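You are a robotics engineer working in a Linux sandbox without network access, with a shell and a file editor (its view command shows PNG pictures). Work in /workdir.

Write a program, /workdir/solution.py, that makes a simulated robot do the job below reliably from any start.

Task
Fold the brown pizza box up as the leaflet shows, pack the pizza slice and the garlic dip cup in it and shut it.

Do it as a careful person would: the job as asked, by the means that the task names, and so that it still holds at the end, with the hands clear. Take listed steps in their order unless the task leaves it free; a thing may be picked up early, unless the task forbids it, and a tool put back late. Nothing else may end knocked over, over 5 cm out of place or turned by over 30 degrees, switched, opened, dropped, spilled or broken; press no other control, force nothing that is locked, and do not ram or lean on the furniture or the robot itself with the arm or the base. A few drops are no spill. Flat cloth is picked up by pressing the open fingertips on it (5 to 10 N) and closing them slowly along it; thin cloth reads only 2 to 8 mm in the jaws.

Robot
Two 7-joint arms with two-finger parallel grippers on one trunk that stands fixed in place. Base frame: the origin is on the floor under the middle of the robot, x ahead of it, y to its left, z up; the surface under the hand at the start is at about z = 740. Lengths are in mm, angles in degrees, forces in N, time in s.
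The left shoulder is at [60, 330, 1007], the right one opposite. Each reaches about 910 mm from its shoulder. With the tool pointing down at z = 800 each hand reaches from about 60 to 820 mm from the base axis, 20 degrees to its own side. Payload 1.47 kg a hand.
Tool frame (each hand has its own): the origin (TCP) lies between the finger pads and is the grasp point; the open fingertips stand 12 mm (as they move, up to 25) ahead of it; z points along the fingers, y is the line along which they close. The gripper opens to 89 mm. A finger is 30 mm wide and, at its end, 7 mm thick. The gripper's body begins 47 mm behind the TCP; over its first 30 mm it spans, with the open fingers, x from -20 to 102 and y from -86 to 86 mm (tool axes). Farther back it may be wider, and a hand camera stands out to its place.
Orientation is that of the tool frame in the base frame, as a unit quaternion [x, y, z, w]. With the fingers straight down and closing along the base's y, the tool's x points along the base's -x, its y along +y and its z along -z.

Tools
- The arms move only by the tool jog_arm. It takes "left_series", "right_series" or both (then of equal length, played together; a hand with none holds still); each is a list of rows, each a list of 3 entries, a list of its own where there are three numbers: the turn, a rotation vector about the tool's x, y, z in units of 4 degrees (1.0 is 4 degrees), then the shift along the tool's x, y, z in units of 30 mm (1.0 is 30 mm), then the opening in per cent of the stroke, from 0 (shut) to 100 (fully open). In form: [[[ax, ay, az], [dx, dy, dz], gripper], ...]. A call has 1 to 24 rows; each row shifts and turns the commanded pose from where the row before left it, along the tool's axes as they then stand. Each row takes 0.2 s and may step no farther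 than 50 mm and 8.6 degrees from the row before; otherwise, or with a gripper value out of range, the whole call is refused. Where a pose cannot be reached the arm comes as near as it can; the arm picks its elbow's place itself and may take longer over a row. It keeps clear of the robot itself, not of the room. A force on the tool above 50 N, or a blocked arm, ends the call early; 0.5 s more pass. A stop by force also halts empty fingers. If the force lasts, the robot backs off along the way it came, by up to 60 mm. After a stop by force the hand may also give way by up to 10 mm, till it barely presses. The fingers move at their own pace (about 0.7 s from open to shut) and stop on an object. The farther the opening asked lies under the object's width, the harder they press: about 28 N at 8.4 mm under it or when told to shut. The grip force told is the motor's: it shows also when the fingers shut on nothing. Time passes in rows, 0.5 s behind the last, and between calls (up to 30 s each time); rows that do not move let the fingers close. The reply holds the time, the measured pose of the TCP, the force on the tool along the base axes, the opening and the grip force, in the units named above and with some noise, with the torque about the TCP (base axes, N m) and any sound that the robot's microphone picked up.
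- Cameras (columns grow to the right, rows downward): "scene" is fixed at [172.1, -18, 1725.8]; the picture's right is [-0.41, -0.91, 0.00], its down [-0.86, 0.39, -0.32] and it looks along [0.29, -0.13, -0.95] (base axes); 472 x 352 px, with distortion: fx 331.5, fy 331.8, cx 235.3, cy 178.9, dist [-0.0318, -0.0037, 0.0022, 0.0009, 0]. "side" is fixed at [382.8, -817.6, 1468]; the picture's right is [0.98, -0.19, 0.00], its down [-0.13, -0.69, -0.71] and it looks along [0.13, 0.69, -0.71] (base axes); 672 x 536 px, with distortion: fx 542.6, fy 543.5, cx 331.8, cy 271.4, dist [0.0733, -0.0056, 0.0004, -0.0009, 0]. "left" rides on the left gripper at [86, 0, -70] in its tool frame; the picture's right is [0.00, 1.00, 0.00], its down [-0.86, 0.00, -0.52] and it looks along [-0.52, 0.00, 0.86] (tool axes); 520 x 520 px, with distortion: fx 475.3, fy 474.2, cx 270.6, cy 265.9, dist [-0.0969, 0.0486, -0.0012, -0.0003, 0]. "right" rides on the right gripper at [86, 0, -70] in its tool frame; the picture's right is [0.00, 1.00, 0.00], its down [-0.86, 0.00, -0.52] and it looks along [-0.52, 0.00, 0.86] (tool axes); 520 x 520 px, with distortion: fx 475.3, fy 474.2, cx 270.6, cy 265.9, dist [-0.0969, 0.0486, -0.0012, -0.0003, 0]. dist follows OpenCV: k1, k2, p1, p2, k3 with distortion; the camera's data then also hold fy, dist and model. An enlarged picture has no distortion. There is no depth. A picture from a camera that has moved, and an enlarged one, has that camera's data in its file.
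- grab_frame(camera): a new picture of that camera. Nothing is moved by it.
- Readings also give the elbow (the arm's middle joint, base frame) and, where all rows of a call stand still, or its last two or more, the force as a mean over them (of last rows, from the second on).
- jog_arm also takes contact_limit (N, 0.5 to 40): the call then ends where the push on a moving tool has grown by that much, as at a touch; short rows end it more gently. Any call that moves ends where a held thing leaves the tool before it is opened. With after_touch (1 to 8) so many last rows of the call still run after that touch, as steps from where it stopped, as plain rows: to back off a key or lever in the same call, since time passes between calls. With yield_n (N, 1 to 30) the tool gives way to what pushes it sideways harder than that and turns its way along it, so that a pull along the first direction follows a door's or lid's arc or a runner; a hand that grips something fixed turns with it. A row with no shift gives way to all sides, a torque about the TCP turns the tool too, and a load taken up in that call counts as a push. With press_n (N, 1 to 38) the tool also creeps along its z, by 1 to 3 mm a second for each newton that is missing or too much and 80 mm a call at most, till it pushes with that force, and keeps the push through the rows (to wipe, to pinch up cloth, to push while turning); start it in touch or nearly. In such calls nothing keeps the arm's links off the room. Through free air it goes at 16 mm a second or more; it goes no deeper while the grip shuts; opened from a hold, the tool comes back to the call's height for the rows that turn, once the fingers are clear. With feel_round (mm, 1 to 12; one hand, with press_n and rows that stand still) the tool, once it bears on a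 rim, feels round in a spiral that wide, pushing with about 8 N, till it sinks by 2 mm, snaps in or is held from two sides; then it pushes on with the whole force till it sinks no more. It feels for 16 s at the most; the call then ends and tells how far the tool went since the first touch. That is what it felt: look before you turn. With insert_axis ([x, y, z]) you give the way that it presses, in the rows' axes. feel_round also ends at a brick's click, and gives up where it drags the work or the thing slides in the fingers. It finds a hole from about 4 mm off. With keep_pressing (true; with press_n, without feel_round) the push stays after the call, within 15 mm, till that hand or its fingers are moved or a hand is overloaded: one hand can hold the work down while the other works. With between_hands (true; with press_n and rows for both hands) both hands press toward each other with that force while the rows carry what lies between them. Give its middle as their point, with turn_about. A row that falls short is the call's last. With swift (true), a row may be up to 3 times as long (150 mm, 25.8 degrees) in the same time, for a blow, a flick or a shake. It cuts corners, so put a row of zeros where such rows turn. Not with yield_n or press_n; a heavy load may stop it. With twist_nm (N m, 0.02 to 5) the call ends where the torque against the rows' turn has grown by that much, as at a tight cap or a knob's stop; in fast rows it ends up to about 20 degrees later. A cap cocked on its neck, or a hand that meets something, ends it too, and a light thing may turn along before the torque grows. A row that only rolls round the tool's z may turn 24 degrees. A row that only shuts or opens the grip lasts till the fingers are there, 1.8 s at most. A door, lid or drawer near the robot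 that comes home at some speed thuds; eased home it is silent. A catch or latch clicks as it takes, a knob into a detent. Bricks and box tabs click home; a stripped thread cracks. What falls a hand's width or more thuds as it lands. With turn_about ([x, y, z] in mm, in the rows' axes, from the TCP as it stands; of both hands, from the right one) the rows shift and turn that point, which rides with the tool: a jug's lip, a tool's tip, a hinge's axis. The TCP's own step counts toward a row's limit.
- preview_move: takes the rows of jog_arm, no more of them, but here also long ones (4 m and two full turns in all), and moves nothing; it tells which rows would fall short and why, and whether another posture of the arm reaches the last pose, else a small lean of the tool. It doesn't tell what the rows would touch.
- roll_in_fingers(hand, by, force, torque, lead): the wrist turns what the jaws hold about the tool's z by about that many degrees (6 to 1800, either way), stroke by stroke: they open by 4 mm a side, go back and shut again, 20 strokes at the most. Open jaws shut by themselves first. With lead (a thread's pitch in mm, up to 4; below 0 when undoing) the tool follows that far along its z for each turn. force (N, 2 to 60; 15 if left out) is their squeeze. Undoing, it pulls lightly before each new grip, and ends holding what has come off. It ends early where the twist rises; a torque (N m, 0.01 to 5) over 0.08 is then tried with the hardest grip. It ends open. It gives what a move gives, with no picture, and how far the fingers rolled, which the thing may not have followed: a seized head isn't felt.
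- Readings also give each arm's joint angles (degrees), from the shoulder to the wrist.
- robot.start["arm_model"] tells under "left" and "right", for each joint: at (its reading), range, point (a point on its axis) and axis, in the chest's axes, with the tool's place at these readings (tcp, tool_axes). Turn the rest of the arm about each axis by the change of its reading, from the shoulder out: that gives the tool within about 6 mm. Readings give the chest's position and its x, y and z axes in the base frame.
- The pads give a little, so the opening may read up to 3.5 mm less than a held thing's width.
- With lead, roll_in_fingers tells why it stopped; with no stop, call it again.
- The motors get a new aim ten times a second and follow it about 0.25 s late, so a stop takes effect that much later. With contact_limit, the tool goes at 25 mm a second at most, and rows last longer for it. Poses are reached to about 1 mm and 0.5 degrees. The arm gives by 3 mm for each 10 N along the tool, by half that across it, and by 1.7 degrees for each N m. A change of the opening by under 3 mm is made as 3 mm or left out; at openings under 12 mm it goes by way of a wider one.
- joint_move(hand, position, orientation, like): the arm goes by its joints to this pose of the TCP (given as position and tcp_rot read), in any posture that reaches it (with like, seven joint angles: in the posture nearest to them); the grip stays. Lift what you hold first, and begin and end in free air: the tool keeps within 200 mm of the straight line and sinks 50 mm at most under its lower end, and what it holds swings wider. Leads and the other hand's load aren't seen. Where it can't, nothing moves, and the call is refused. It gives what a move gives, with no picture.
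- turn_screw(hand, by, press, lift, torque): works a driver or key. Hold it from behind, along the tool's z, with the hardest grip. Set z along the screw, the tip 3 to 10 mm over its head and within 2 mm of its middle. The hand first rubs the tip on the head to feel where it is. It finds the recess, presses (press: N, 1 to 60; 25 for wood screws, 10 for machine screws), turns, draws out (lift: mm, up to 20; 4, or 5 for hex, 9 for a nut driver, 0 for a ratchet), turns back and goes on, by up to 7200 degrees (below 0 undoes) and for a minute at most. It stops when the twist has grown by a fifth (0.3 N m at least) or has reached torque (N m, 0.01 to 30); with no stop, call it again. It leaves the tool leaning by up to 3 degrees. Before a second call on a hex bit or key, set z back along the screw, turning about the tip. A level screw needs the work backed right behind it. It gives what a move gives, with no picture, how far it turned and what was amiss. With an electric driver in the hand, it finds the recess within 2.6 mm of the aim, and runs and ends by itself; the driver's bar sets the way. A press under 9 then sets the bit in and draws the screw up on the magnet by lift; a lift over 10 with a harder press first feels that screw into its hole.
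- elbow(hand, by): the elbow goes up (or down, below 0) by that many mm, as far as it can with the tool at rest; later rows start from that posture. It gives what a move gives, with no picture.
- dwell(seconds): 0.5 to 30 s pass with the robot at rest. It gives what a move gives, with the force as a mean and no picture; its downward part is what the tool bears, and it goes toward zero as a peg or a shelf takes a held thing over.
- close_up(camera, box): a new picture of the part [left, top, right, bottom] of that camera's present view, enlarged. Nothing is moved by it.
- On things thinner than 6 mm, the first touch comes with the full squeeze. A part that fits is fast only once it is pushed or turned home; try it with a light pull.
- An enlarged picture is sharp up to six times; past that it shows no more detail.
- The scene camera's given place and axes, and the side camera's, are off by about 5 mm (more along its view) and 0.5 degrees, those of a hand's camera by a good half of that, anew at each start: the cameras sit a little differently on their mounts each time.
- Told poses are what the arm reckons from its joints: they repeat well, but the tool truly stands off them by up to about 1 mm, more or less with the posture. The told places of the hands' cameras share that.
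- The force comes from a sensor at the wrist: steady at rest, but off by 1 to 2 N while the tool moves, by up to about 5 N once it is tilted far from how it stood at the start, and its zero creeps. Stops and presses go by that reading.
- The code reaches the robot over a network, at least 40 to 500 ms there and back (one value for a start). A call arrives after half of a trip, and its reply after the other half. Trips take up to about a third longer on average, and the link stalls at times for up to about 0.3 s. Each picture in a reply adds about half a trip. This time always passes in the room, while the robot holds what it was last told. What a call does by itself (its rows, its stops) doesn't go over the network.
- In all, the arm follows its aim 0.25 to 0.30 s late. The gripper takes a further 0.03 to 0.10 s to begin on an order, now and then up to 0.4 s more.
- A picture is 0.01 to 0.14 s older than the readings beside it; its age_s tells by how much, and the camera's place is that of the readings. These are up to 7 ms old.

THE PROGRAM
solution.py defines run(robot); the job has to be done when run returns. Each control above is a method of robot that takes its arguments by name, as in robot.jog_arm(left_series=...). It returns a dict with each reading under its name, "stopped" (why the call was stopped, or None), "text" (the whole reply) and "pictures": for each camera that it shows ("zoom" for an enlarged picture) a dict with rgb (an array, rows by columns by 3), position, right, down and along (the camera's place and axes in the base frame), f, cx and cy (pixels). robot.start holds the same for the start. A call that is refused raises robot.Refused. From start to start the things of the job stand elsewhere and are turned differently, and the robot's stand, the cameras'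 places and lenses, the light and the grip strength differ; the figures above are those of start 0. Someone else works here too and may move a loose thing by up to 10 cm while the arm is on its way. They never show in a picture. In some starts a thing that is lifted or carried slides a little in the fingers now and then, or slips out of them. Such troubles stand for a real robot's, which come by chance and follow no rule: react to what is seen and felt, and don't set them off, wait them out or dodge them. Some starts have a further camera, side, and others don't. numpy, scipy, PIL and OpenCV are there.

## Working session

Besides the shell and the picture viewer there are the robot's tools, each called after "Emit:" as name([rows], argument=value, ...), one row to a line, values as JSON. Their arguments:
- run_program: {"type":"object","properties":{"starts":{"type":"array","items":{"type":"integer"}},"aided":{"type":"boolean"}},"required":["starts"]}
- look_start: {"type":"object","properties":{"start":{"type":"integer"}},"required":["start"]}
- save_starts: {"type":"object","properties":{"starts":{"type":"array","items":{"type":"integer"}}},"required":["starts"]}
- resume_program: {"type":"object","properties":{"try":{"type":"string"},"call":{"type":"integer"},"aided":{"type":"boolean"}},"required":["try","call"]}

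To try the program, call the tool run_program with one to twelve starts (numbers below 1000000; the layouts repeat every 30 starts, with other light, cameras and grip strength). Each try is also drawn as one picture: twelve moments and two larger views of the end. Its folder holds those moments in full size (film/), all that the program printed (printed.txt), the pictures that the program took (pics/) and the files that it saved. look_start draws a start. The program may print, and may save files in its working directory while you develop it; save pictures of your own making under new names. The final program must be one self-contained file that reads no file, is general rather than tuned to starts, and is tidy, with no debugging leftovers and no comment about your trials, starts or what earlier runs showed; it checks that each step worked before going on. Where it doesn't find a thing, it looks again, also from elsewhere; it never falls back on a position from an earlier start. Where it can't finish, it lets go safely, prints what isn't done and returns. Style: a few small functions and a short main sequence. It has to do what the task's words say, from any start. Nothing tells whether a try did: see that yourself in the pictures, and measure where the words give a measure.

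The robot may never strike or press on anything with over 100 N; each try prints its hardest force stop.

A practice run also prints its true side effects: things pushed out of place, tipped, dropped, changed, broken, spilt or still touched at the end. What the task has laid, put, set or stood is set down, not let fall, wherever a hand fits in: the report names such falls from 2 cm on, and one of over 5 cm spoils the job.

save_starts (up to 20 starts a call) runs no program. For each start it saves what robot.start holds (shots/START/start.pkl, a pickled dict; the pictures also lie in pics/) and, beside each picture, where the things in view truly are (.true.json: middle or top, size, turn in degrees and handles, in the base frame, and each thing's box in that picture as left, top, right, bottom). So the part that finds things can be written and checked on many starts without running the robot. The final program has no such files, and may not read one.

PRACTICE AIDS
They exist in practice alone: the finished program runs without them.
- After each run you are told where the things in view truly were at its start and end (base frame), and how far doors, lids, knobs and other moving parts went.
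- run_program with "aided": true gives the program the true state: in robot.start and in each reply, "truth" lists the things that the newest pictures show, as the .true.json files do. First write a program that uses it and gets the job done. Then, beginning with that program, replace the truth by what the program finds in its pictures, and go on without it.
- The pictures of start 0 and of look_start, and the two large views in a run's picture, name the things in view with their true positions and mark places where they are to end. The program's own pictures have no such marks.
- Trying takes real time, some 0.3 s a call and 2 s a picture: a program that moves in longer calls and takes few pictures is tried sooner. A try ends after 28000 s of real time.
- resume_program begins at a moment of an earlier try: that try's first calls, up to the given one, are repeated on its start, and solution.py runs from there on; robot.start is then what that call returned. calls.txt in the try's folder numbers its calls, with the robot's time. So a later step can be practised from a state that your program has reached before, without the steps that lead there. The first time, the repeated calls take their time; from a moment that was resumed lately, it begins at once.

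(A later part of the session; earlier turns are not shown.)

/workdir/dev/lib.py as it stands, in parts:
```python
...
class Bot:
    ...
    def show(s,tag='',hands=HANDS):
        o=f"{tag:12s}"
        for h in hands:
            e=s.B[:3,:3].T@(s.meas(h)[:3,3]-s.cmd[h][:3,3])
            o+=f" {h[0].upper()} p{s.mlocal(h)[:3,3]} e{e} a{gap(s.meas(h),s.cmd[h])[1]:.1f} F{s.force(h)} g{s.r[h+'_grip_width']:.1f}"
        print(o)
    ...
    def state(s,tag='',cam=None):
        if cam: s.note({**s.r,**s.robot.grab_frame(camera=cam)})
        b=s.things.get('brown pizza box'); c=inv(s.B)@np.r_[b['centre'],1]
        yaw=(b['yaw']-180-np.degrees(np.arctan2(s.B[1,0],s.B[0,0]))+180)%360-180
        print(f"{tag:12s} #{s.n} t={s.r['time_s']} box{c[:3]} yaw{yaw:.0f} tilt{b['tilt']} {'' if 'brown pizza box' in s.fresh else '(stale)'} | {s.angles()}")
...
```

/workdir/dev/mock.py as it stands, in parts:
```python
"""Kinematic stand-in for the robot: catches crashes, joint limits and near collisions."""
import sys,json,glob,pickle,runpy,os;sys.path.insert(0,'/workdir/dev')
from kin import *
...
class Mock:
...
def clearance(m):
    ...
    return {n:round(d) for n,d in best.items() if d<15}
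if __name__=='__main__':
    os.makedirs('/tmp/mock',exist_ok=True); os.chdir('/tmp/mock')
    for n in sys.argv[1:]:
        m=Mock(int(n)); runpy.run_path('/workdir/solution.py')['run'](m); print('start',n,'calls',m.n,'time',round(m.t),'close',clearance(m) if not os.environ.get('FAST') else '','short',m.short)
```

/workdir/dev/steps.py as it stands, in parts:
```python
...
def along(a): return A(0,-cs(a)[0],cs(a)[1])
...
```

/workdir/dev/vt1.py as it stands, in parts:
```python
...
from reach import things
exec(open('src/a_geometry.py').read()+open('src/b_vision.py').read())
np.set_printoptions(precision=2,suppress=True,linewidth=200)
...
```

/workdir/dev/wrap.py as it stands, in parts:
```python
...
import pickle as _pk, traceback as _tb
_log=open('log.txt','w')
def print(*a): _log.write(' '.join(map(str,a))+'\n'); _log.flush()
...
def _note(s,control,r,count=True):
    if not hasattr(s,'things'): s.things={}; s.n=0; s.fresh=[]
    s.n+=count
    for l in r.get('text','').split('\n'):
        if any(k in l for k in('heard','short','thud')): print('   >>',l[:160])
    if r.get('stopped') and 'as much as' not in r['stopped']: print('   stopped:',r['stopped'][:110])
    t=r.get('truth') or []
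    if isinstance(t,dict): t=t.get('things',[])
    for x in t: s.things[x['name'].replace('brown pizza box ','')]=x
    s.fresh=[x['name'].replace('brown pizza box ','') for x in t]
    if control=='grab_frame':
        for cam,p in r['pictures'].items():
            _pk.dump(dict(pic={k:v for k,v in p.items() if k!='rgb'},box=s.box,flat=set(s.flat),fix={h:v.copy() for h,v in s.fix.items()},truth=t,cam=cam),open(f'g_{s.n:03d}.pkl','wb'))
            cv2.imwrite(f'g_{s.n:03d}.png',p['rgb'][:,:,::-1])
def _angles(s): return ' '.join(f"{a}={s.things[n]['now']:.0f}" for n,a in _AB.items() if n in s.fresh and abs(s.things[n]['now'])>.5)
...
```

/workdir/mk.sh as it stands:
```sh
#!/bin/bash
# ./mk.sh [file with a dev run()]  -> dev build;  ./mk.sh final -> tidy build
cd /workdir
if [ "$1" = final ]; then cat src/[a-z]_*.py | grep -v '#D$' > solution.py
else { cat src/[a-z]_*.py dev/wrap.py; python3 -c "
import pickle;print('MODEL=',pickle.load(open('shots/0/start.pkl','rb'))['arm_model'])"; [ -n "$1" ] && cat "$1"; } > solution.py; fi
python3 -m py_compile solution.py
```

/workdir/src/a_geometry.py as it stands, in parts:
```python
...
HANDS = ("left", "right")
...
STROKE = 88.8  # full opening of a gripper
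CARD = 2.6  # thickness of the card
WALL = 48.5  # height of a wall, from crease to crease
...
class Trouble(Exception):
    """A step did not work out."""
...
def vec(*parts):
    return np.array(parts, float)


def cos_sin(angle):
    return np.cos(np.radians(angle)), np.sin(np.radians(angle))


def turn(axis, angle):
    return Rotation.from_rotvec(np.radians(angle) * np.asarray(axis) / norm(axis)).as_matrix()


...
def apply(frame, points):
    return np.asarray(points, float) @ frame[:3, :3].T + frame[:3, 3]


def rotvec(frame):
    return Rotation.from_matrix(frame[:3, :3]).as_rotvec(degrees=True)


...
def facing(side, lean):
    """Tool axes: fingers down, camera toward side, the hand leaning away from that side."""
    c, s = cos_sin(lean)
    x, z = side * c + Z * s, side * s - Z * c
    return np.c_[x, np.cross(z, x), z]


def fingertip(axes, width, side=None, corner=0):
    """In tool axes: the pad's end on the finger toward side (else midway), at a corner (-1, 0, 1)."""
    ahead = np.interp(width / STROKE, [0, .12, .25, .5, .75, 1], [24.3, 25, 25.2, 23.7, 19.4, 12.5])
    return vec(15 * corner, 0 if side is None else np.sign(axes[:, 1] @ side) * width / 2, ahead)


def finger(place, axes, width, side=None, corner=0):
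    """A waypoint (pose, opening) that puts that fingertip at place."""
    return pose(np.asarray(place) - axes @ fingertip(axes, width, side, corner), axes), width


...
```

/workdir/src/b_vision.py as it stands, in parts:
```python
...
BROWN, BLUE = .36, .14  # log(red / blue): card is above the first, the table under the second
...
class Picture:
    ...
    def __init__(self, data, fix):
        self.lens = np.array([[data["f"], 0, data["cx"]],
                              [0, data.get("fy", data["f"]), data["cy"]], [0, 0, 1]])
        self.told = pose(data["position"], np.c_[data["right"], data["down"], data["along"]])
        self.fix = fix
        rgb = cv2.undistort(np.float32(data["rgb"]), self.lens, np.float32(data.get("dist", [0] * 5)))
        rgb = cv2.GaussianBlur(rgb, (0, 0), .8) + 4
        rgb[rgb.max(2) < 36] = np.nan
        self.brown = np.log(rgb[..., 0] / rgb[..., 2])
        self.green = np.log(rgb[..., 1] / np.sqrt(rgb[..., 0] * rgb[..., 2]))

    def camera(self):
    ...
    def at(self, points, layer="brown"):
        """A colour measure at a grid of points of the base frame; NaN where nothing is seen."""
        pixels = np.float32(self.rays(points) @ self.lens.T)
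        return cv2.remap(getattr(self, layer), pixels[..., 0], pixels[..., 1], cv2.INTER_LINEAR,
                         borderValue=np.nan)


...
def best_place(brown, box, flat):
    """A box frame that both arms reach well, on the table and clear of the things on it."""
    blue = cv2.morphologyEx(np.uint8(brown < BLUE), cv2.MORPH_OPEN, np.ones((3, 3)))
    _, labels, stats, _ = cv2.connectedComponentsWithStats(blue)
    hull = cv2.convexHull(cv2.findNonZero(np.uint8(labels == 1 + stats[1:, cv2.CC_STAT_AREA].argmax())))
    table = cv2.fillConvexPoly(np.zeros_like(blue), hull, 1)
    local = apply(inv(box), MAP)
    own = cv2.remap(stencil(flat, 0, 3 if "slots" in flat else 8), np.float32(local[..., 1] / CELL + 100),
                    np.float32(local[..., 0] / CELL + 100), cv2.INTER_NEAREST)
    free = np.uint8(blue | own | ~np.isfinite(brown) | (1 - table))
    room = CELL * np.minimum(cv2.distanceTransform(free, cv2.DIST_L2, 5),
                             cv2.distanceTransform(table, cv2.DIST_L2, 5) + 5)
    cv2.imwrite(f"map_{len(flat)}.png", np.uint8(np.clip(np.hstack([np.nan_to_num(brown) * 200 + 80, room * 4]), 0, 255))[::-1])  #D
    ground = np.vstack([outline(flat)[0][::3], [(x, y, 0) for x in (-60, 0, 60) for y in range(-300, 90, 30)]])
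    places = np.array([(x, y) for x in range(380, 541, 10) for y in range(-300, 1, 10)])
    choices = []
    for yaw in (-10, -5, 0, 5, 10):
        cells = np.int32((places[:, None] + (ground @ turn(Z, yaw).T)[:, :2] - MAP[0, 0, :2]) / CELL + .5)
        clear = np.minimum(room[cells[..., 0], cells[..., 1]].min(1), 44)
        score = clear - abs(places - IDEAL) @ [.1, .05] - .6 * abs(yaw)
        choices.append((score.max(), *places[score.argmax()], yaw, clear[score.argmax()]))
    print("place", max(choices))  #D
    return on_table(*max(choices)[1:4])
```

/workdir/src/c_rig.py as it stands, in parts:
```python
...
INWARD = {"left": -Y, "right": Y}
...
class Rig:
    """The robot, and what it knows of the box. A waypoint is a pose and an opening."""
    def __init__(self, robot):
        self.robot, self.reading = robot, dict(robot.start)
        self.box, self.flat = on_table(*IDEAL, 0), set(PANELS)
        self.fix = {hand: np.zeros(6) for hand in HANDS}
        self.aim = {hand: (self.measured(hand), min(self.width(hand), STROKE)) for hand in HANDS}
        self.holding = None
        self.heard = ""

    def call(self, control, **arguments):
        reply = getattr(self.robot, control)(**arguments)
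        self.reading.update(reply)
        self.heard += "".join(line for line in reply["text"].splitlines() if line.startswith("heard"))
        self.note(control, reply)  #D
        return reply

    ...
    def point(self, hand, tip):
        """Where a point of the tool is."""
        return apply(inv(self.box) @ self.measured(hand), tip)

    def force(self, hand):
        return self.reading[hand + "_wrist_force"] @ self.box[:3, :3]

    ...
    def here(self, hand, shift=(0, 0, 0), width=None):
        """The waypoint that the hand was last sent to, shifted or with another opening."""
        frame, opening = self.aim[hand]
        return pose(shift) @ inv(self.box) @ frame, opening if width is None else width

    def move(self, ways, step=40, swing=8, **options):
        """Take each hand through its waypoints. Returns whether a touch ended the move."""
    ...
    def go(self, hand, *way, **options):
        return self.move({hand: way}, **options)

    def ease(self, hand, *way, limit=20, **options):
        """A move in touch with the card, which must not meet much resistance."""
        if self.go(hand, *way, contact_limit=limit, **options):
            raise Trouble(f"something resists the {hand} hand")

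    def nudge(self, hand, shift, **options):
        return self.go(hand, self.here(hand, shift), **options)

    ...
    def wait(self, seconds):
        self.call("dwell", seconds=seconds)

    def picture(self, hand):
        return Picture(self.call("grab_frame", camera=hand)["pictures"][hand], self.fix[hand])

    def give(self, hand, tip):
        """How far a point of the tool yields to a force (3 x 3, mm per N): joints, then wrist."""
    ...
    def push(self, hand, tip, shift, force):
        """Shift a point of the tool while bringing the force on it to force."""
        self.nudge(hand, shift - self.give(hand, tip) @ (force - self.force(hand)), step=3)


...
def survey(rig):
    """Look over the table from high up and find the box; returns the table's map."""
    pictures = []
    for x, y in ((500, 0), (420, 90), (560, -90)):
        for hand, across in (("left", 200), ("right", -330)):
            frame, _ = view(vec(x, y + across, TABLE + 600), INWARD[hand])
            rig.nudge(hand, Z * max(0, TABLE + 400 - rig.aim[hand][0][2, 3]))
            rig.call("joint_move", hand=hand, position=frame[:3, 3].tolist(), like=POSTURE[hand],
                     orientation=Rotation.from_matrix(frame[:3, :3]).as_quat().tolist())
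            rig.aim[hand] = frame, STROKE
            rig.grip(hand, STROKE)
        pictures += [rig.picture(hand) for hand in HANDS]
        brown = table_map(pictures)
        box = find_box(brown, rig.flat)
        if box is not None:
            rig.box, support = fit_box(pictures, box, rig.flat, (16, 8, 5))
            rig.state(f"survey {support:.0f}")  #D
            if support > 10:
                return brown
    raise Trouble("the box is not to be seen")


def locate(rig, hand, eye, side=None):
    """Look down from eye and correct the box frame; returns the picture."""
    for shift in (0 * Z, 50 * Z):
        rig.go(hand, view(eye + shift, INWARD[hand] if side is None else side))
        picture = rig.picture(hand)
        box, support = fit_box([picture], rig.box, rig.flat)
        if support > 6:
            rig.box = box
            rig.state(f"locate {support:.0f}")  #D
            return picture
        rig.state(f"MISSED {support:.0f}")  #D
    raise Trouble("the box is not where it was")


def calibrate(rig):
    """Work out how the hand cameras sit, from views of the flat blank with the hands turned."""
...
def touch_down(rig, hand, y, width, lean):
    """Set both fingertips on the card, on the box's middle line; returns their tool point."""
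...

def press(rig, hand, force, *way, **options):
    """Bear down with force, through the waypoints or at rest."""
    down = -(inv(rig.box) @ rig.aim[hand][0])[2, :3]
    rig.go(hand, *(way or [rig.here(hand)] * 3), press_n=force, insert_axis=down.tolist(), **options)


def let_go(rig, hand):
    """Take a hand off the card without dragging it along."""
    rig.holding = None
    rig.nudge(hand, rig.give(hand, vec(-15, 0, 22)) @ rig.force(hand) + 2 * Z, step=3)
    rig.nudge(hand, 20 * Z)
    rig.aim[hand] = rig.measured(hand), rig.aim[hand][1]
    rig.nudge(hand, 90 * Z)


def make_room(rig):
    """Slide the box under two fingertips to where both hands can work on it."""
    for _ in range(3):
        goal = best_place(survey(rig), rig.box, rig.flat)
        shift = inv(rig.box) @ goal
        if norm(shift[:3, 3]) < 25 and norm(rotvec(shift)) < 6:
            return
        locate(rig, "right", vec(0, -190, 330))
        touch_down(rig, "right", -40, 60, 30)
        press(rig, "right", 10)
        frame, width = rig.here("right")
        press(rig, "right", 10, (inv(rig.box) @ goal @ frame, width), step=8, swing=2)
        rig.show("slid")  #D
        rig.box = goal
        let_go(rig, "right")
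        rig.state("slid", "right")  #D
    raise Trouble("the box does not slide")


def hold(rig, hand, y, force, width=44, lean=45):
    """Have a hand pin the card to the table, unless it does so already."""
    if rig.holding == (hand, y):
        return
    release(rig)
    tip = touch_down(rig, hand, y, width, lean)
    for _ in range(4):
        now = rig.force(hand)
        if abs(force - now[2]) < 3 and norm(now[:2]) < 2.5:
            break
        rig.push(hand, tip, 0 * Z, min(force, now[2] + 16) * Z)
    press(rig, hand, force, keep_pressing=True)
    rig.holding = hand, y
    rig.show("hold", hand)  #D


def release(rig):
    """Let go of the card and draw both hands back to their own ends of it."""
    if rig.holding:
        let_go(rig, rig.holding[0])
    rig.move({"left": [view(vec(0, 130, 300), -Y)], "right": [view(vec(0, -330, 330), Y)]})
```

Emit:
run_program(starts=[1], aided=true)

```text
start 1: the program ran to its end; ended at 192 s after 140 calls; force stops 0; side effects: none; picture: runs/040_start1/film.png
truly, at the start (base frame, mm): brown pizza box middle [450.0, -114.0, 741.0], turned 177.0 degrees; pizza slice middle [629.0, 47.0, 750.0], turned 40.0 degrees; brown pizza box inside top [449.0, -116.0, 743.0], turned 177.0 degrees; garlic dip cup middle [530.0, 166.0, 752.0], turned -55.0 degrees; brown pizza box back wall middle [443.0, -229.0, 741.0], turned to -0.0 degrees (shut 90.0, open 0.0); brown pizza box inner wall middle [459.0, 56.0, 741.0], turned to 0.0 degrees (shut 90.0, open 0.0); brown pizza box right side middle [339.0, -108.0, 741.0], turned to 0.0 degrees (shut 90.0, open 0.0); brown pizza box right back ear middle [333.0, -223.0, 741.0], turned to 0.0 degrees (shut 90.0, open 0.0); brown pizza box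 wall top middle [457.0, 29.0, 741.0], turned to -0.0 degrees (shut 90.0, open 0.0); brown pizza box left side middle [560.0, -120.0, 741.0], turned to 0.0 degrees (shut 90.0, open 0.0); brown pizza box left back ear middle [554.0, -235.0, 741.0], turned to 0.0 degrees (shut 90.0, open 0.0); brown pizza box front wall middle [456.0, 2.0, 741.0], turned to -0.0 degrees (shut 90.0, open 0.0); brown pizza box right front ear middle [345.0, 9.0, 741.0], turned to -0.0 degrees (shut 90.0, open 0.0); brown pizza box lid middle [437.0, -340.0, 741.0], turned to 0.0 degrees (shut 90.0, open 0.0); brown pizza box right lid wing middle [337.0, -338.0, 741.0], turned to 0.0 degrees (shut 90.0, open 0.0); brown pizza box left front ear middle [566.0, -2.0, 741.0], turned to -0.0 degrees (shut 90.0, open 0.0)
truly, at the end (base frame, mm): brown pizza box middle [477.0, -124.0, 741.0], turned 176.0 degrees; pizza slice middle [629.0, 47.0, 750.0], turned 40.0 degrees; brown pizza box inside top [477.0, -126.0, 743.0], turned 176.0 degrees; garlic dip cup middle [530.0, 166.0, 752.0], turned -55.0 degrees; brown pizza box back wall middle [468.0, -240.0, 742.0], turned to 0.0 degrees (shut 90.0, open 0.0); brown pizza box right side middle [366.0, -116.0, 742.0], turned to 0.3 degrees (shut 90.0, open 0.0); brown pizza box left side middle [587.0, -133.0, 742.0], turned to 0.4 degrees (shut 90.0, open 0.0); brown pizza box right back ear middle [358.0, -231.0, 742.0], turned to 0.3 degrees (shut 90.0, open 0.0); brown pizza box left back ear middle [578.0, -248.0, 742.0], turned to 0.4 degrees (shut 90.0, open 0.0); brown pizza box front wall middle [485.0, -9.0, 742.0], turned to 0.1 degrees (shut 90.0, open 0.0); brown pizza box wall top middle [487.0, 18.0, 742.0], turned to 0.0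 degrees (shut 90.0, open 0.0); brown pizza box right front ear middle [375.0, 1.0, 742.0], turned to 0.3 degrees (shut 90.0, open 0.0); brown pizza box lid middle [460.0, -350.0, 742.0], turned to -0.0 degrees (shut 90.0, open 0.0); brown pizza box left front ear middle [596.0, -16.0, 742.0], turned to 0.3 degrees (shut 90.0, open 0.0); brown pizza box inner wall middle [489.0, 45.0, 742.0], turned to 0.0 degrees (shut 90.0, open 0.0); brown pizza box right lid wing middle [359.0, -346.0, 742.0], turned to 0.0 degrees (shut 90.0, open 0.0)
truly, parts that move: brown pizza box back wall turns from 90 (shut) to 0 (open) degrees: -0 at the start, -0 to 0.2 on the way, 0 at the end; brown pizza box inner wall turns from 90 (shut) to 0 (open) degrees: 0 at the start, 0 to 0 on the way, 0 at the end; brown pizza box right side turns from 90 (shut) to 0 (open) degrees: 0 at the start, 0 to 0.3 on the way, 0.3 at the end; brown pizza box right back ear turns from 90 (shut) to 0 (open) degrees: 0 at the start, 0 to 0.3 on the way, 0.3 at the end; brown pizza box wall top turns from 90 (shut) to 0 (open) degrees: -0 at the start, -0 to -0 on the way, 0 at the end; brown pizza box left side turns from 90 (shut) to 0 (open) degrees: 0 at the start, 0 to 0.4 on the way, 0.4 at the end; brown pizza box left back ear turns from 90 (shut) to 0 (open) degrees: 0 at the start, 0 to 0.4 on the way, 0.4 at the end; brown pizza box front wall turns from 90 (shut) to 0 (open) degrees: -0 at the start, -0 to 0.9 on the way, 0.1 at the end
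```

```bash
cd /workdir && grep -v 'left the tool' runs/040_start1/log.txt | cut -c1-200
```

```text
survey 96  #8 t=11 box[ 0.1 -3.8] yaw0.0 | 
(30, 60, 10, 8) R p[   2.5 -101.3   28.4] e[0. 0. 0.] F[ 0.1  4.2 10. ] g60.5 | 
   hand [  1.9 -48.2   0.3]
   drag    #16 t=27 box[  1.6 -50. ] yaw1.0 | 
   off     #21 t=32 box[-0.  0.] yaw0.0 | 
(30, 60, 10, 2) R p[ 1.7 -7.2 27.2] e[0. 0. 0.] F[ 0.5 -3.5  7.4] g61.2 | 
   hand [ 0.2 50.  -1. ]
   drag    #30 t=47 box[ 2.5 44.1] yaw-1.0 | 
   off     #35 t=52 box[-0.1  1. ] yaw0.0 | 
(30, 60, 3, 4) R p[   0.2 -106.6   28.6] e[0. 0. 0.] F[0.2 1.6 4.1] g60.0 | 
   hand [ -0.5 -49.5   0.1]
   drag    #43 t=64 box[  1.8 -34. ] yaw-1.0 | 
   off     #48 t=68 box[0. 0.] yaw0.0 | 
(30, 60, 25, 4) R p[ 4.  -8.9 14.7] e[0. 0. 0.] F[ 1.3 -2.5  9.5] g65.5 | fw=1
   hand [  1.9  47.7 -12.8]
   drag    #56 t=81 box[ 7.3 24.6] yaw0.0 | fw=1
   off     #61 t=86 box[0. 0.] yaw0.0 | fw=1
(0, 60, 5, 4) R p[  0.2 -94.3  24. ] e[0. 0. 0.] F[0.3 1.9 3.8] g60.0 | 
   hand [ -0.5 -49.    0.1]
   drag    #69 t=98 box[  0.8 -40. ] yaw0.0 | 
   off     #74 t=103 box[ 0.1 -1. ] yaw0.0 | 
(0, 60, 15, 4) R p[ 2.8  3.  20. ] e[0. 0. 0.] F[ 0.6 -4.7 11.8] g62.9 | 
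   hand [ 2.1 48.2 -3.4]
   drag    #82 t=115 box[ 5.  43.5] yaw0.0 | 
   off     #87 t=121 box[-1.  -0.1] yaw0.0 | 
(10, 60, 8, 4) R p[  0.2 -97.3  26. ] e[0. 0. 0.] F[0.3 2.5 6.2] g60.0 | 
   hand [  0.7 -48.5   0.3]
   drag    #95 t=133 box[  1.1 -45. ] yaw0.0 | 
   off     #100 t=138 box[ 0.1 -1. ] yaw0.0 | 
(45, 60, 8, 4) R p[  2.1 -16.2  28. ] e[0. 0. 0.] F[ 0.6 -3.3  7.4] g60.5 | 
   hand [ 1.4 47.8  0.1]
   drag    #108 t=151 box[ 2.8 45.3] yaw0.0 | 
   off     #113 t=156 box[0. 0.] yaw0.0 | 
(20, 0, 8, 4) R p[   1.5 -102.    30.6] e[0. 0. 0.] F[0.2 3.  7.4] g0.0 | 
   hand [  1.  -47.3  -0.2]
   drag    #121 t=168 box[  1.5 -36. ] yaw0.0 | 
   off     #126 t=173 box[ 0.1 -1. ] yaw0.0 | 
(0, 88, 8, 4) R p[ 0.3  3.  15.2] e[0. 0. 0.] F[-0.6 -1.6  6.3] g87.1 | 
   hand [-0.4 49.   0.3]
   drag    #134 t=186 box[ 3.2 40.3] yaw0.0 | 
   off     #139 t=191 box[0. 0.] yaw0.0 | 
```

```bash
cd /workdir && python3 - <<'E'
s=open('src/b_vision.py').read()
s=s.replace('''        rgb[rgb.max(2) < 36] = np.nan
        self.brown = np.log(rgb[..., 0] / rgb[..., 2])
        self.green = np.log(rgb[..., 1] / np.sqrt(rgb[..., 0] * rgb[..., 2]))
''','''        dark = cv2.morphologyEx(np.uint8(rgb.max(2) < 45), cv2.MORPH_OPEN, np.ones((9, 9)))
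        rgb[cv2.dilate(dark, np.ones((13, 13))) > 0] = np.nan  # the fingers and the picture's rim
        self.green = np.log(rgb[..., 1] / np.sqrt(rgb[..., 0] * rgb[..., 2]))
        self.brown = np.maximum(np.log(rgb[..., 0] / rgb[..., 2]), self.green - .2)
''')
s=s.replace('''    blue = cv2.morphologyEx(np.uint8(brown < BLUE), cv2.MORPH_OPEN, np.ones((3, 3)))
    _, labels, stats, _ = cv2.connectedComponentsWithStats(blue)
''','''    blue = np.uint8(brown < BLUE)
    _, labels, stats, _ = cv2.connectedComponentsWithStats(
        cv2.morphologyEx(np.uint8(brown < BLUE / 2), cv2.MORPH_OPEN, np.ones((7, 7))))
''')
s=s.replace('''    free = np.uint8(blue | own | ~np.isfinite(brown) | (1 - table))
''','''    free = np.uint8(blue | own | np.isnan(brown) | (1 - table))
    free = cv2.morphologyEx(free, cv2.MORPH_CLOSE, np.ones((3, 3)))
''')
open('src/b_vision.py','w').write(s)
s=open('src/c_rig.py').read()
i=s.index('def press(');j=s.index('def let_go')
s=s[:i]+'''def press(rig, force, ways, **options):
    """Bear down with force through the waypoints; with two hands, both must lean alike."""
    down = -rig.aim[next(iter(ways))][0][2, :3]
    rig.move(ways, press_n=force, insert_axis=down.tolist(), **options)


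'''+s[j:]
i=s.index('def make_room(');j=s.index('def hold(')
s=s[:i]+'''def make_room(rig):
    """Slide the box under the fingertips of both hands to where they can work on it."""
    release(rig)
    for _ in range(4):
        shift = best_place(survey(rig), rig.box, rig.flat)
        shift = inv(rig.box) @ shift
        if norm(shift[:3, 3]) < 25 and norm(rotvec(shift)) < 6:
            return
        locate(rig, "right", vec(0, -190, 330))
        touch_down(rig, "right", -190, 50, 40)
        touch_down(rig, "left", 40, 50, 40)
        press(rig, 9, {hand: [rig.here(hand)] * 3 for hand in HANDS})
        rig.show("press")  #D
        press(rig, 9, {hand: [(shift @ rig.here(hand)[0], 50)] for hand in HANDS}, step=6, swing=1.5)
        rig.show("slid")  #D
        rig.box = rig.box @ shift
        for hand in HANDS:
            let_go(rig, hand)
        rig.state("slid", "right")  #D
    raise Trouble("the box does not slide")


'''+s[j:]
s=s.replace("press(rig, hand, force, keep_pressing=True)","press(rig, force, {hand: [rig.here(hand)] * 3}, keep_pressing=True)")
s=s.replace('''        shift = best_place(survey(rig), rig.box, rig.flat)
        shift = inv(rig.box) @ shift
''','''        brown = survey(rig)
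        shift = inv(rig.box) @ best_place(brown, rig.box, rig.flat)
''').replace('''    release(rig)
    for _ in range(4):
        brown''','''    for _ in range(4):
        brown''')
s=s.replace('''    pictures = []
    for x, y in ((500, 0)''','''    let_go(rig, *rig.holding[:1])
    pictures = []
    for x, y in ((500, 0)''')
s=s.replace("self.holding = None\n        self.heard","self.holding = ()\n        self.heard")
i=s.index('def let_go(');j=s.index('def make_room(')
s=s[:i]+'''def let_go(rig, *hands):
    """Take hands off the card without dragging it along."""
    rig.holding = ()
    for hand in hands:
        rig.nudge(hand, rig.give(hand, vec(-15, 0, 22)) @ rig.force(hand) + 2 * Z, step=3)
        rig.nudge(hand, 20 * Z)
        rig.nudge(hand, 90 * Z)


'''+s[j:]
s=s.replace('''        for hand in HANDS:
            let_go(rig, hand)
''','''        let_go(rig, *HANDS)
''').replace('''    if rig.holding:
        let_go(rig, rig.holding[0])
''','''    let_go(rig, *rig.holding[:1])
''')
open('src/c_rig.py','w').write(s)
E
cat > src/d_fold.py <<'E'

# ---------------------------------------------------------------- folding

def standing(rig, picture, hinge, out, length):
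    """The angle of a raised panel, seen from its inner side: where its edge begins to hide the table."""
    angles = np.arange(30, 126)
    c, s = (part[:, None, None] for part in cos_sin(angles))
    edge = hinge + np.arange(-20, 21, 5)[:, None] * np.cross(out, Z)
    edge = edge + length * (c * out + s * Z) + CARD / 2 * (s * out + (1 - c) * Z)
    hidden = (picture.at(apply(rig.box, edge)) > BROWN - .1).mean(1) > .5
    return int(angles[hidden.argmax()])


def lift(rig, hand, hinge, out, length, axes, top):
    """Raise a flat panel by the grip of a pad pressed against its edge."""
    axes = turn(np.cross(out, Z), -2) @ axes
    tip, grip = fingertip(axes, STROKE, out, -1), 12

    def beside(height):
        return finger(hinge + (length + 6) * out + height * Z, axes, STROKE, out, -1)

    rig.go(hand, beside(90), beside(35))
    rig.ease(hand, beside(6), limit=4)
    zero = rig.force(hand)
    rig.nudge(hand, -9 * Z, step=2, contact_limit=2)
    ground = rig.point(hand, tip)[2]
    rig.nudge(hand, -7 * out - Z, step=3)
    for _ in range(5):
        if (rig.force(hand) - zero) @ out > grip - 1:
            break
        rig.push(hand, tip, -out, zero + grip * out + 2 * Z)
    print(f" lift z0={ground:.1f} at={(rig.point(hand, tip) - hinge) @ out - length:.1f} F0={zero} F={rig.force(hand) - zero}")  #D
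    for _ in range(10):
        angle = np.degrees(np.arcsin(np.clip((rig.point(hand, tip)[2] - ground) / length, 0, 1)))
        if angle > top:
            return axes
        if (rig.force(hand) - zero) @ out < 2:
            break
        (c0, s0), (c, s) = cos_sin(angle), cos_sin(angle + 8)
        bend = min(240, 18 * (angle + 8)) / length
        rig.push(hand, tip, length * ((c - c0) * out + (s - s0) * Z),
                 zero + (grip * c + bend * s) * out + (grip * s - bend * c) * Z)
        print(f"  z={rig.point(hand, tip)[2] - ground:.1f} F={rig.force(hand) - zero} {_angles(rig)}")  #D
    raise Trouble("the edge slips off the finger")


def crease(rig, hinge, out, length, axes, eye, bend, wanted, width=STROKE):
    """Fold a flat panel over with the right hand, so far that it springs back to the wanted angle."""
    radius = length - 8

    def behind(angle):
        c, s = cos_sin(angle)
        reach, height = ((length * c, np.clip(length * s - 9, 2, radius)) if angle <= 90
                         else (radius * c, radius * s + CARD / 2 * (1 - c)))
        return finger(hinge + (reach + CARD / 2 * s - 2) * out + height * Z, axes,
                      np.interp(angle, [30, 80], [STROKE, width]), out, -1)

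    def beside(reach, height):
        return finger(hinge + (length + reach) * out + height * Z, axes, STROKE, out, -1)

    if standing(rig, locate(rig, "right", eye), hinge, out, length) < 60:
        axes = lift(rig, "right", hinge, out, length, axes, 30)
        rig.nudge("right", 24 * out - 5 * Z, step=4)
        rig.state("released")  #D
        rig.go("right", beside(12, 90))
    for extra in (0, 5, 9):
        locate(rig, "right", eye)
        rig.go("right", beside(8, 90), beside(8, 10), beside(7, 2))
        rig.ease("right", *map(behind, np.linspace(15, bend + extra, 18)), step=6, limit=25)
        rig.wait(4)
        rig.show("bent", "right")  #D
        rig.go("right", *map(behind, np.linspace(bend - 15, 60, 6)), step=12)
        rig.nudge("right", 10 * out + 50 * Z)
        angle = standing(rig, locate(rig, "right", eye), hinge, out, length)
        print("   standing", angle)  #D
        if angle >= wanted:
            return
    raise Trouble("the panel springs back")


def fold_side(rig, sx):
    hold(rig, "left", 35, 32, width=36, lean=42)
    rig.flat -= {"sides", "front ears", "back ears"}
    crease(rig, vec(86.5 * sx, -25, 0), sx * X, WALL, facing(Y, 42), vec(0, -150, 300), 162, 85)


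def fold_ear(rig, sx, sy):
    """Sweep an ear round with one finger while the other backs the side wall."""
    hand, holder, bend = ("left", "right", 146) if sy > 0 else ("right", "left", 152)
    corner, inward, axes = vec(86.5 * sx, 88.5 * sy, 0), -sx * X, facing(INWARD[hand], 25)
    eye = vec(0, 120, 300) if sy > 0 else vec(0, -170, 300)

    def behind(angle, height=36, radius=35):
        c, s = cos_sin(angle)
        across = radius * s - CARD / 2 * c - 5 * np.clip((100 - angle) / 20, 0, 1)
        width = np.interp(angle, [0, 70, 100, bend], [30, 60, 60, 35 * cos_sin(bend)[1] + CARD])
        return finger(corner + across * inward + (radius * c + CARD / 2 * s) * sy * Y + height * Z,
                      axes, width, inward, 1)

    hold(rig, holder, -40 * sy, 28)
    locate(rig, hand, eye)
    rig.go(hand, behind(-65, 110, 45), behind(-65, 36, 45))
    rig.ease(hand, *map(behind, np.linspace(-50, bend, 20)), step=7)
    rig.wait(3)
    rig.show("ear", hand)  #D
    rig.go(hand, *map(behind, np.linspace(bend - 15, 70, 5)), behind(70, 90), step=12)
    outside = [[corner - out * inward + along * sy * Y + 30 * Z for out in (2, 8, 14)] for along in (20, 30, 40)]
    if (locate(rig, hand, eye).at(apply(rig.box, outside)) > BROWN).mean() > .25:
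        raise Trouble("the ear still stands out")


def raise_front_wall(rig):
    """Lift the end of the front strip, then pinch it and carry the wall up against the ears."""
    hinge, axes = vec(-14, 143, 0), facing(X, 20)

    def under(reach, height, width=STROKE):
        return finger(hinge + reach * Y + height * Z, axes, width, Y, -1)

    def pinched(angle):
        c, s = cos_sin(angle)
        return finger([-14, 91.5 + WALL * c, 16 + 46 * s], axes, 0, None, -1)

    hold(rig, "right", -40, 28)
    locate(rig, "left", vec(0, 130, 280), X)
    rig.flat -= {"inner wall"}
    lift(rig, "left", hinge, Y, 50, axes, 46)
    rig.go("left", under(41, 36), under(55, 22), under(55, 3), step=10)
    rig.state("released")  #D
    hook = [under(53 * c - 4, max(3, 53 * s - 12)) for c, s in map(cos_sin, range(14, 51, 6))]
    rig.ease("left", *hook, under(18, 26, 60), under(4, 16, 30), step=6)
    rig.show("hooked", "left")  #D
    rig.go("left", *[pinched(0)] * 4)
    rig.show("pinched", "left")  #D
    if rig.width("left") < .5:
        raise Trouble("the front wall is not between the fingers")
    rig.flat -= {"front wall"}
    rig.ease("left", *map(pinched, range(6, 91, 6)), step=6, limit=25)
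    rig.wait(3)
    rig.show("up", "left")  #D
    rig.grip("left", STROKE)
    rig.nudge("left", vec(0, 10, 60))


def roll_front_wall(rig):
    """Roll the inner wall over the ears and press it home till its tabs click into the slots."""
    axes, tilt = facing(X, 20), 12

    def rolling(angle):
        radius = np.interp(angle, [60, 120, 160], [32, 39, 44])
        (c0, s0), (c, s) = cos_sin(np.clip(angle - 13, 0, 96)), cos_sin(angle)
        y = 91.5 - 6 * s0 - radius * s + CARD / 2 * c + 5 * np.clip((100 - angle) / 20, 0, 1)
        z = WALL + 6 * c0 + radius * c + CARD / 2 * (1 + s)
        lean = np.interp(angle, [90, 158], [-15, tilt])
        c, s = cos_sin(lean)
        width = 42 if angle < 90 else np.clip((94 - y) * c + max(0, (50 - z) * s), 9, 46)
        return finger([-14, y, z], turn(X, lean) @ axes, width, -Y, -1)

    hold(rig, "right", -40, 28)
    locate(rig, "left", vec(0, 55, 300), X)
    start = [finger([-14, y, z], turn(X, -15) @ axes, 42, -Y, -1)
             for y, z in ((180, 130), (180, 62), (150, 62), (125, 75))]
    rig.go("left", *start[:2])
    rig.heard = ""
    rig.ease("left", *start[2:], *map(rolling, [*range(0, 131, 10), 145, 158]), step=6, limit=25)
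    rig.show("rolled", "left")  #D
    across, span = vec(0, *cos_sin(tilt)), rig.here("left")[1]
    for _ in range(6):
        width = rig.here("left")[1] - 4
        closed = max(width + 2, rig.width("left") - 4)
        rig.go("left", *[rig.here("left", across * (span - closed) / 2, width)] * 3)
        rig.show(f"w{width:.0f}", "left")  #D
        span = closed
    rig.grip("left", 35)
    rig.nudge("left", 60 * Z)
    above = [finger([-14, 88.5, z], facing(X, 10), 0, None, -1) for z in (70, 70, 70, 58)]
    rig.go("left", *above)
    rig.nudge("left", -12 * Z, step=2, contact_limit=3)
    for _ in range(4):
        rig.show("top", "left")  #D
        if rig.heard.count("click") >= 2:
            break
        rig.nudge("left", -2.5 * Z)
        rig.wait(1)
    rig.nudge("left", 80 * Z)
    if "click" not in rig.heard:
        raise Trouble("the tabs do not click in")
    rig.flat -= {"slots"}


def fold_wing(rig, sx):
    hold(rig, "left", -178, 32, width=36, lean=42)
    rig.flat -= {"wings"}
    crease(rig, vec(83 * sx, -240, 0), sx * X, 40, facing(Y, 42), vec(0, -310, 300), 165, 88)


def fold_flap(rig):
    hold(rig, "left", -178, 32, width=36, lean=42)
    crease(rig, vec(-30, -312, 0), -Y, 41, facing(X, 20), vec(0, -310, 300), 115, 58, width=30)
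    rig.flat -= {"flap"}

E
cat > dev/t1.py <<'E'
def run(robot):
    rig=Rig(robot)
    try:
        make_room(rig); print('at',rig.box[:2,3],rotvec(rig.box)[2].round())
        calibrate(rig)
        for sx in(-1,1): fold_side(rig,sx)
        for sx in(-1,1): fold_ear(rig,sx,1)
        raise_front_wall(rig); roll_front_wall(rig); locate(rig,'left',vec(0,40,300))
        make_room(rig); print('at',rig.box[:2,3],rotvec(rig.box)[2].round())
        for sx in(-1,1): fold_ear(rig,sx,-1)
        for sx in(-1,1): fold_wing(rig,sx)
    except Exception: print(_tb.format_exc())
E
./mk.sh dev/t1.py; grep -h "grip \|^0  \|^54\|^90\|^up\|released" runs/026_start1/log.txt runs/03[0-5]_start1/log.txt | cut -c1-170 | head -30
```

```text
released     #17 t=29.7 box[5.  0.3 1. ] yaw1 tilt0  | Rs=11
released     #38 t=70.8 box[-3.  -0.1  1. ] yaw-1 tilt0  | Rs=92 Ls=16 Rfe=-32 Rbe=-32
released     #82 t=163.3 box[ 0.1 -2.   1. ] yaw0 tilt0  | Rs=88 Ls=88 Rfe=82 Lfe=84 wt=16 Rbe=-32 Lbe=-35
54           L p[ -2.8 142.4  46.5] e[0. 0. 0.] a0.0 F[ 0.4  0.7 -0.3] g45.6
grip         L p[ -7.6 138.1  46. ] e[ 0.6 -1.9  2. ] a0.6 F[ 0.8 -2.2  2.5] g3.1
90           L p[-6.2 93.3 92.2] e[2.  1.8 2.2] a0.5 F[0.2 4.6 4.5] g3.1
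up           L p[-6.3 92.9 92.3] e[1.9 1.4 2.3] a0.5 F[-0.   4.3  4.7] g3.1
0            L p[ -7.8 125.  109.2] e[ 0.3 -0.3  0.2] a0.1 F[0.7 0.7 0.4] g41.5
90           L p[-8.2 81.7 79.5] e[-0.  -1.4  2.1] a0.4 F[ 0.4 -0.2  3.3] g37.9
released     #43 t=309.2 box[-0.1  1.   2. ] yaw1 tilt0  | Rs=90 Ls=91 fw=89 wt=84 iw=95 Rbe=88 Lbe=87 Rw=11
released     #58 t=340.9 box[ 0. -1.  2.] yaw-1 tilt0  | Rs=90 Ls=91 wt=84 iw=95 Rbe=88 Lbe=87 Rw=94 Lw=16
released     #74 t=376.1 box[0.9 1.1 2. ] yaw0 tilt0  | Rs=90 Ls=91 fw=89 wt=84 iw=95 Rbe=88 Lbe=87 Rw=94 Lw=94 lid flap=14
0            R p[  -7.5 -294.5   56.6] e[ 0.8 -0.6 -0.8] a0.2 F[ 0.3 -1.5  0.9] g34.3
90           L p[-8.9 89.2 42.7] e[-0.7 -0.3  0. ] a0.2 F[ 0.4 -0.4  0.5] g9.6 R p[ -6.  -46.1 248.4] e[ 2.3  0.4 -0.3] a0.3 F[-0.   0.2 -0.2] g34.1
up           L p[-8.9 89.2 42.7] e[-0.7 -0.3  0. ] a0.2 F[0.2 0.  0.6] g9.6 R p[ -5.7 -27.4 246.2] e[2.6 0.  0.8] a0.3 F[-0.   0.3 -0.3] g34.1
up           #16 t=423.4 box[0. 0. 2.] yaw0 tilt0  | Rs=90 Ls=91 Rfe=90 Lfe=90 fw=90 wt=85 iw=96 Rbe=88 Lbe=86 bw=1 Rw=94 Lw=94
90           L p[-8.9 89.2 42.7] e[-0.7 -0.3  0. ] a0.2 F[ 0.2 -0.6  0.3] g9.6 R p[  -7.  -121.6  223.6] e[ 1.2  0.4 -0.2] a0.4 F[-0.   0.3 -0.2] g0.0
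0            R p[  13.2 -323.2   40.5] e[ 0.4 -0.7  0.1] a0.2 F[ 0.2 -1.3 -0.1] g3.1
90           L p[-0.7 36.  29.6] e[-0.1  0.4  0. ] a0.2 F[ 0.1 -1.4 14.7] g44.9 R p[ 13.3 -60.7 247.1] e[ 0.5 -0.2 -0.7] a0.3 F[ 2.1 -0.1  0.2] g3.1
up           L p[-0.8 36.1 29.6] e[-0.2  0.5  0. ] a0.2 F[ 0.1 -1.  14.7] g44.9 R p[ 13.2 -60.5 247. ] e[ 0.4 -0.  -0.8] a0.5 F[1.8 0.1 0.6] g3.1
90           L p[-9.5 88.5 42. ] e[-0.4  0.1 -0.7] a0.5 F[-0.   0.4  0.2] g9.6 R p[  -8.  -121.1  223. ] e[ 0.2  0.9 -0.8] a0.2 F[ 0.2 -0.4 -0.4] g0.0
0            R p[  13.4 -323.2   40.4] e[ 0.6 -0.8 -0. ] a0.4 F[ 0.2 -2.5 -0.1] g2.9
90           L p[-1.1 35.3 29.8] e[-0.4 -0.2 -0.1] a0.2 F[-0.7 -0.9 15.2] g42.7 R p[ 13.  -60.4 247.5] e[ 0.2  0.1 -0.3] a0.4 F[ 1.9 -0.1 -0.1] g2.9
up           L p[-1.1 35.3 29.8] e[-0.4 -0.2 -0.1] a0.2 F[-0.5 -0.5 14.9] g42.7 R p[ 12.9 -59.8 247.3] e[ 0.1  0.7 -0.5] a0.5 F[ 1.  -0.   0.1] g2.9
90           L p[ -0.2 121.8  45.5] e[-0.2  0.8  0.5] a0.3 F[0.3 0.8 0.6] g49.9 R p[   0.  -137.6  209.6] e[0.  0.7 0.1] a0.1 F[ 0.1 -0.1 -0.5] g48.5
```

```bash
cd /workdir && python3 - <<'E'
s=open('src/c_rig.py').read()
s=s.replace('''            rig.box = box
            rig.state(f"locate {support:.0f}")  #D
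            return picture
        rig.state(f"MISSED {support:.0f}")  #D
''','''            rig.box, rig.pinned = box, bool(rig.holding)
        rig.state(f"{'locate' if support > 6 else 'MISSED'} {support:.0f}")  #D
        if support > 6 or rig.pinned:
            return picture
''').replace('''        self.holding = ()
        self.heard''','''        self.holding = ()  # which hand pins the card, and where
        self.pinned = False  # whether the box was seen since that hand came down
        self.heard''').replace('''    rig.holding = ()
    for hand in hands''','''    rig.holding, rig.pinned = (), False
    for hand in hands''')
open('src/c_rig.py','w').write(s)
s=open('src/d_fold.py').read()
s=s.replace('''        if angle > top:
            return axes
        if (rig.force(hand) - zero) @ out < 2:
            break
''','''        if angle > top or (rig.force(hand) - zero) @ out < 2:
            break
''').replace('''    raise Trouble("the edge slips off the finger")
''','').replace('''    axes = turn(np.cross(out, Z), -2) @ axes
    tip, grip''','''    tip, grip''')
i=s.index('    if standing(rig, locate');j=s.index('def fold_side')
s=s[:i]+'''    for attempt in range(4):
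        angle = standing(rig, locate(rig, "right", eye), hinge, out, length)
        print("   standing", angle)  #D
        if angle >= wanted:
            return
        if attempt == 3:
            raise Trouble("the panel does not stay up")
        if angle > wanted - 20:
            bend += 5
        else:
            lift(rig, "right", hinge, out, length, axes, 30)
            rig.nudge("right", 24 * out - 5 * Z, step=4)
            rig.state("released")  #D
            rig.go("right", beside(12, 90))
            locate(rig, "right", eye)
        rig.go("right", beside(8, 90), beside(8, 10), beside(7, 2))
        rig.ease("right", *map(behind, np.linspace(15, bend, 18)), step=6, limit=25)
        rig.wait(4)
        rig.show("bent", "right")  #D
        rig.go("right", *map(behind, np.linspace(bend - 15, 60, 6)), step=12)
        rig.nudge("right", 10 * out + 50 * Z)


'''+s[j:]
s=s.replace('''    radius = length - 8
''','''    radius, axes = length - 8, turn(np.cross(out, Z), -2) @ axes
''').replace("hinge, axes = vec(-14, 143, 0), facing(X, 20)","hinge, axes = vec(-14, 143, 0), turn(X, -2) @ facing(X, 20)").replace("16 + 46 * s], axes, 0","16 + 46 * s], facing(X, 20), 0")
open('src/d_fold.py','w').write(s)
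E
cat > dev/mock2.py <<'E'
"""dry run of the new program: kinematics only, vision and touch faked"""
import sys;sys.path.insert(0,'/workdir/dev')
from mock import *
os.makedirs('/tmp/mock',exist_ok=True); os.chdir('/tmp/mock')
def dry(n,place=None,entry='run'):
    g={}; exec(compile(open('/workdir/solution.py').read(),'solution','exec'),g); m=Mock(n); b=[t for t in m.truth if t['name']=='brown pizza box'][0]
    T0=g['on_table'](*b['centre'][:2],b['yaw']-180) if place is None else g['on_table'](*place[:3]); st={'box':None,'k':0}
    def find_box(brown,flat):
        return T0 if st['box'] is None else st['rig'].box
    def best_place(brown,box,flat):
        st['box']=1
        if place is not None: return box if 'slots' in flat or len(place)<4 else g['on_table'](place[0],place[3],place[2])
        return g['on_table'](450,-115,0)
    def standing(*a): st['k']+=1; return 90 if st['k']%2==0 else 30
    class Pic:
        def at(s,p,*a): return np.zeros(np.shape(p)[:-1])
    R=g['Rig']; mv=R.move
    def move(s,ways,**k):
        st['rig']=s
        try: r=mv(s,ways,**k)
        except g['Trouble'] as e: r=False
        s.heard='click click'
        return r or k.get('contact_limit') in(2,3,8)
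    R.move=move; R.picture=lambda s,h:(s.call('dwell',seconds=0),Pic())[1]; w=R.width; R.width=lambda s,h:max(w(s,h),3)
    g.update(find_box=find_box,best_place=best_place,standing=standing,table_map=lambda p:None,fit_box=lambda p,box,*a:(box,999))
    g.update(st.get('extra',{})); 
    if 'MOCK' in g: g['MOCK'](g,m)
    g[entry](m); g['_log'].flush(); L=open('log.txt').read()
    if 'Traceback' in L: print(L[L.index('Traceback'):][:900])
    return m
if __name__=='__main__':
    for a in sys.argv[1:]:
        p=eval(a); m=dry(p) if isinstance(p,int) else dry(1,p)
        print(a,'calls',m.n,'time',round(m.t),'close',clearance(m) if not os.environ.get('FAST') else '','short',m.short)
E
sed -i 's/^    except Exception: print/        fold_flap(rig)\n    except Exception: print/' dev/t1.py; ./mk.sh dev/t1.py; time python3 dev/mock2.py 1; FAST=1 python3 dev/mock2.py 0 3 7 10 16 18 27 29 "(390,-180,0,-115)" "(520,-260,0,-160)" "(400,-115,0)" "(520,-115,5)"
```

```text
1 calls 252 time 377 close {60: 9, 239: 8, 240: 3, 241: 2, 242: 6} short [(95, 'left short by 13 q=[ 26.  86. -65.  17. -90. -82.  96.]'), (96, 'left short by 5 q=[ 28.  85. -65.  21. -90. -84.  93.]'), 119, 123, 124, 125, 126, 127, 128, 129, 130, 131, 132, 133, 134, 135, 140]
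0 calls 277 time 411 close  short [(120, 'left short by 2 q=[ 30.  81. -66.  26. -91. -85.  95.]'), (140, 'left short by 7 q=[ 96.  85. -98. 101. -93. -77. 173.]'), 142, 143, 144, 146, 148, 149, 150, 151, 152, 153, 154, 155, 156, 157, 158, 159, 160, 165]
3 calls 278 time 412 close  short [(121, 'left short by 2 q=[ 30.  81. -66.  26. -91. -85.  95.]'), (141, 'left short by 7 q=[ 96.  85. -98. 101. -93. -77. 173.]'), 143, 144, 145, 147, 149, 150, 151, 152, 153, 154, 155, 156, 157, 158, 159, 160, 161, 166]
7 calls 278 time 412 close  short [(121, 'left short by 2 q=[ 30.  81. -66.  26. -91. -85.  95.]'), (141, 'left short by 7 q=[ 96.  85. -98. 101. -93. -77. 173.]'), 143, 144, 145, 147, 149, 150, 151, 152, 153, 154, 155, 156, 157, 158, 159, 160, 161, 166]
10 calls 278 time 413 close  short [(121, 'left short by 2 q=[ 30.  81. -66.  26. -91. -85.  95.]'), (141, 'left short by 7 q=[ 96.  85. -98. 101. -93. -77. 173.]'), 143, 144, 145, 147, 149, 150, 151, 152, 153, 154, 155, 156, 157, 158, 159, 160, 161, 166]
16 calls 278 time 413 close  short [(121, 'left short by 2 q=[ 30.  81. -66.  26. -91. -85.  95.]'), (141, 'left short by 7 q=[ 96.  85. -98. 101. -93. -77. 173.]'), 143, 144, 145, 147, 149, 150, 151, 152, 153, 154, 155, 156, 157, 158, 159, 160, 161, 166]
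18 calls 277 time 410 close  short [(120, 'left short by 2 q=[ 30.  81. -66.  26. -91. -85.  95.]'), (140, 'left short by 7 q=[ 96.  85. -98. 101. -93. -77. 173.]'), 142, 143, 144, 146, 148, 149, 150, 151, 152, 153, 154, 155, 156, 157, 158, 159, 160, 165]
27 calls 278 time 413 close  short [(121, 'left short by 2 q=[ 30.  81. -66.  26. -91. -85.  95.]'), (141, 'left short by 7 q=[ 96.  85. -98. 101. -93. -77. 173.]'), 143, 144, 145, 147, 149, 150, 151, 152, 153, 154, 155, 156, 157, 158, 159, 160, 161, 166]
29 calls 278 time 412 close  short [(121, 'left short by 2 q=[ 30.  81. -66.  26. -91. -85.  95.]'), (141, 'left short by 7 q=[ 96.  85. -98. 101. -93. -77. 173.]'), 143, 144, 145, 147, 149, 150, 151, 152, 153, 154, 155, 156, 157, 158, 159, 160, 161, 166]
(390,-180,0,-115) calls 278 time 409 close  short [(101, 'left short by 24 q=[-65. -91.  66. 116. -95. -81. 172.]'), (103, 'left short by 36 q=[-70. -74.  92. 115. -98. -61. 172.]'), 104, 105, 106, 107, 108, 109, 110, 111, 112, 113, 114, 115, 117, 118, 119, 121, 185]
(520,-260,0,-160) calls 277 time 417 close  short []
(400,-115,0) calls 252 time 375 close  short [(101, 'left short by 71 q=[  58.   -3.  -23.  130. -163.  -20.  161.]'), (115, 'left short by 6 q=[-75. -89.  79. 110. -92. -80. 173.]'), 117, 118, 119, 121, 123, 124, 125, 126, 127, 128, 129, 130, 131, 132, 133, 134, 135]
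(520,-115,5) calls 253 time 383 close  short [(95, 'left short by 32 q=[ 22.  86. -64.  15. -90. -78. 102.]'), (96, 'left short by 33 q=[ 29.  86. -66.  15. -90. -80. 108.]'), 98, 99, 101, 103, 104, 105, 106, 107, 108, 109, 110, 111, 112, 113, 114, 115, 117, 118, 119, 121]
real	0m7.231s
user	0m7.100s
sys	0m0.205s
```

```bash
cd /workdir && python3 - <<'E'
s=open('dev/wrap.py').read()
s=s.replace("    if control=='grab_frame':","    _q.write(f\"{s.n} {control} {s.reading['left_joint angles']} {s.reading['right_joint angles']} {s.reading['left_position']} {s.reading['left_tcp_rot']} {s.reading['right_position']} {s.reading['right_tcp_rot']}\\n\"); _q.flush()\n    if control=='grab_frame':")
s=s.replace("_log=open('log.txt','w')","_log=open('log.txt','w'); _q=open('q.txt','w')")
s=s.replace("if r.get('stopped') and 'as much as' not in r['stopped']","if r.get('stopped') and 'as much as' not in r['stopped'] and 'left the tool' not in r['stopped']")
open('dev/wrap.py','w').write(s)
E
cat > lg.sh <<'E'
#!/bin/bash
# ./lg.sh <start> [run]  condensed log
cd /workdir; d=$(ls -d runs/${2:-*}_start$1 | tail -1); echo "== $d"; cat $d/log.txt | grep -v '^    [ a-zA-Z~^]*[~^(]\|Traceback' | sed -E 's/np.(float|int)(64|32)//g; s/[RL]s=(89|9[01]) //g; s/[RL]fe=(89|9[01]) //g; s/ fw=(89|90) wt=8[0-9] iw=9[0-9]//; s/  +/ /g; s/\[ /[/g; s/ \]/]/g; s/File "[^"]*", //' | cut -c1-200
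E
./mk.sh dev/t1.py
```

```text
(no output)
```

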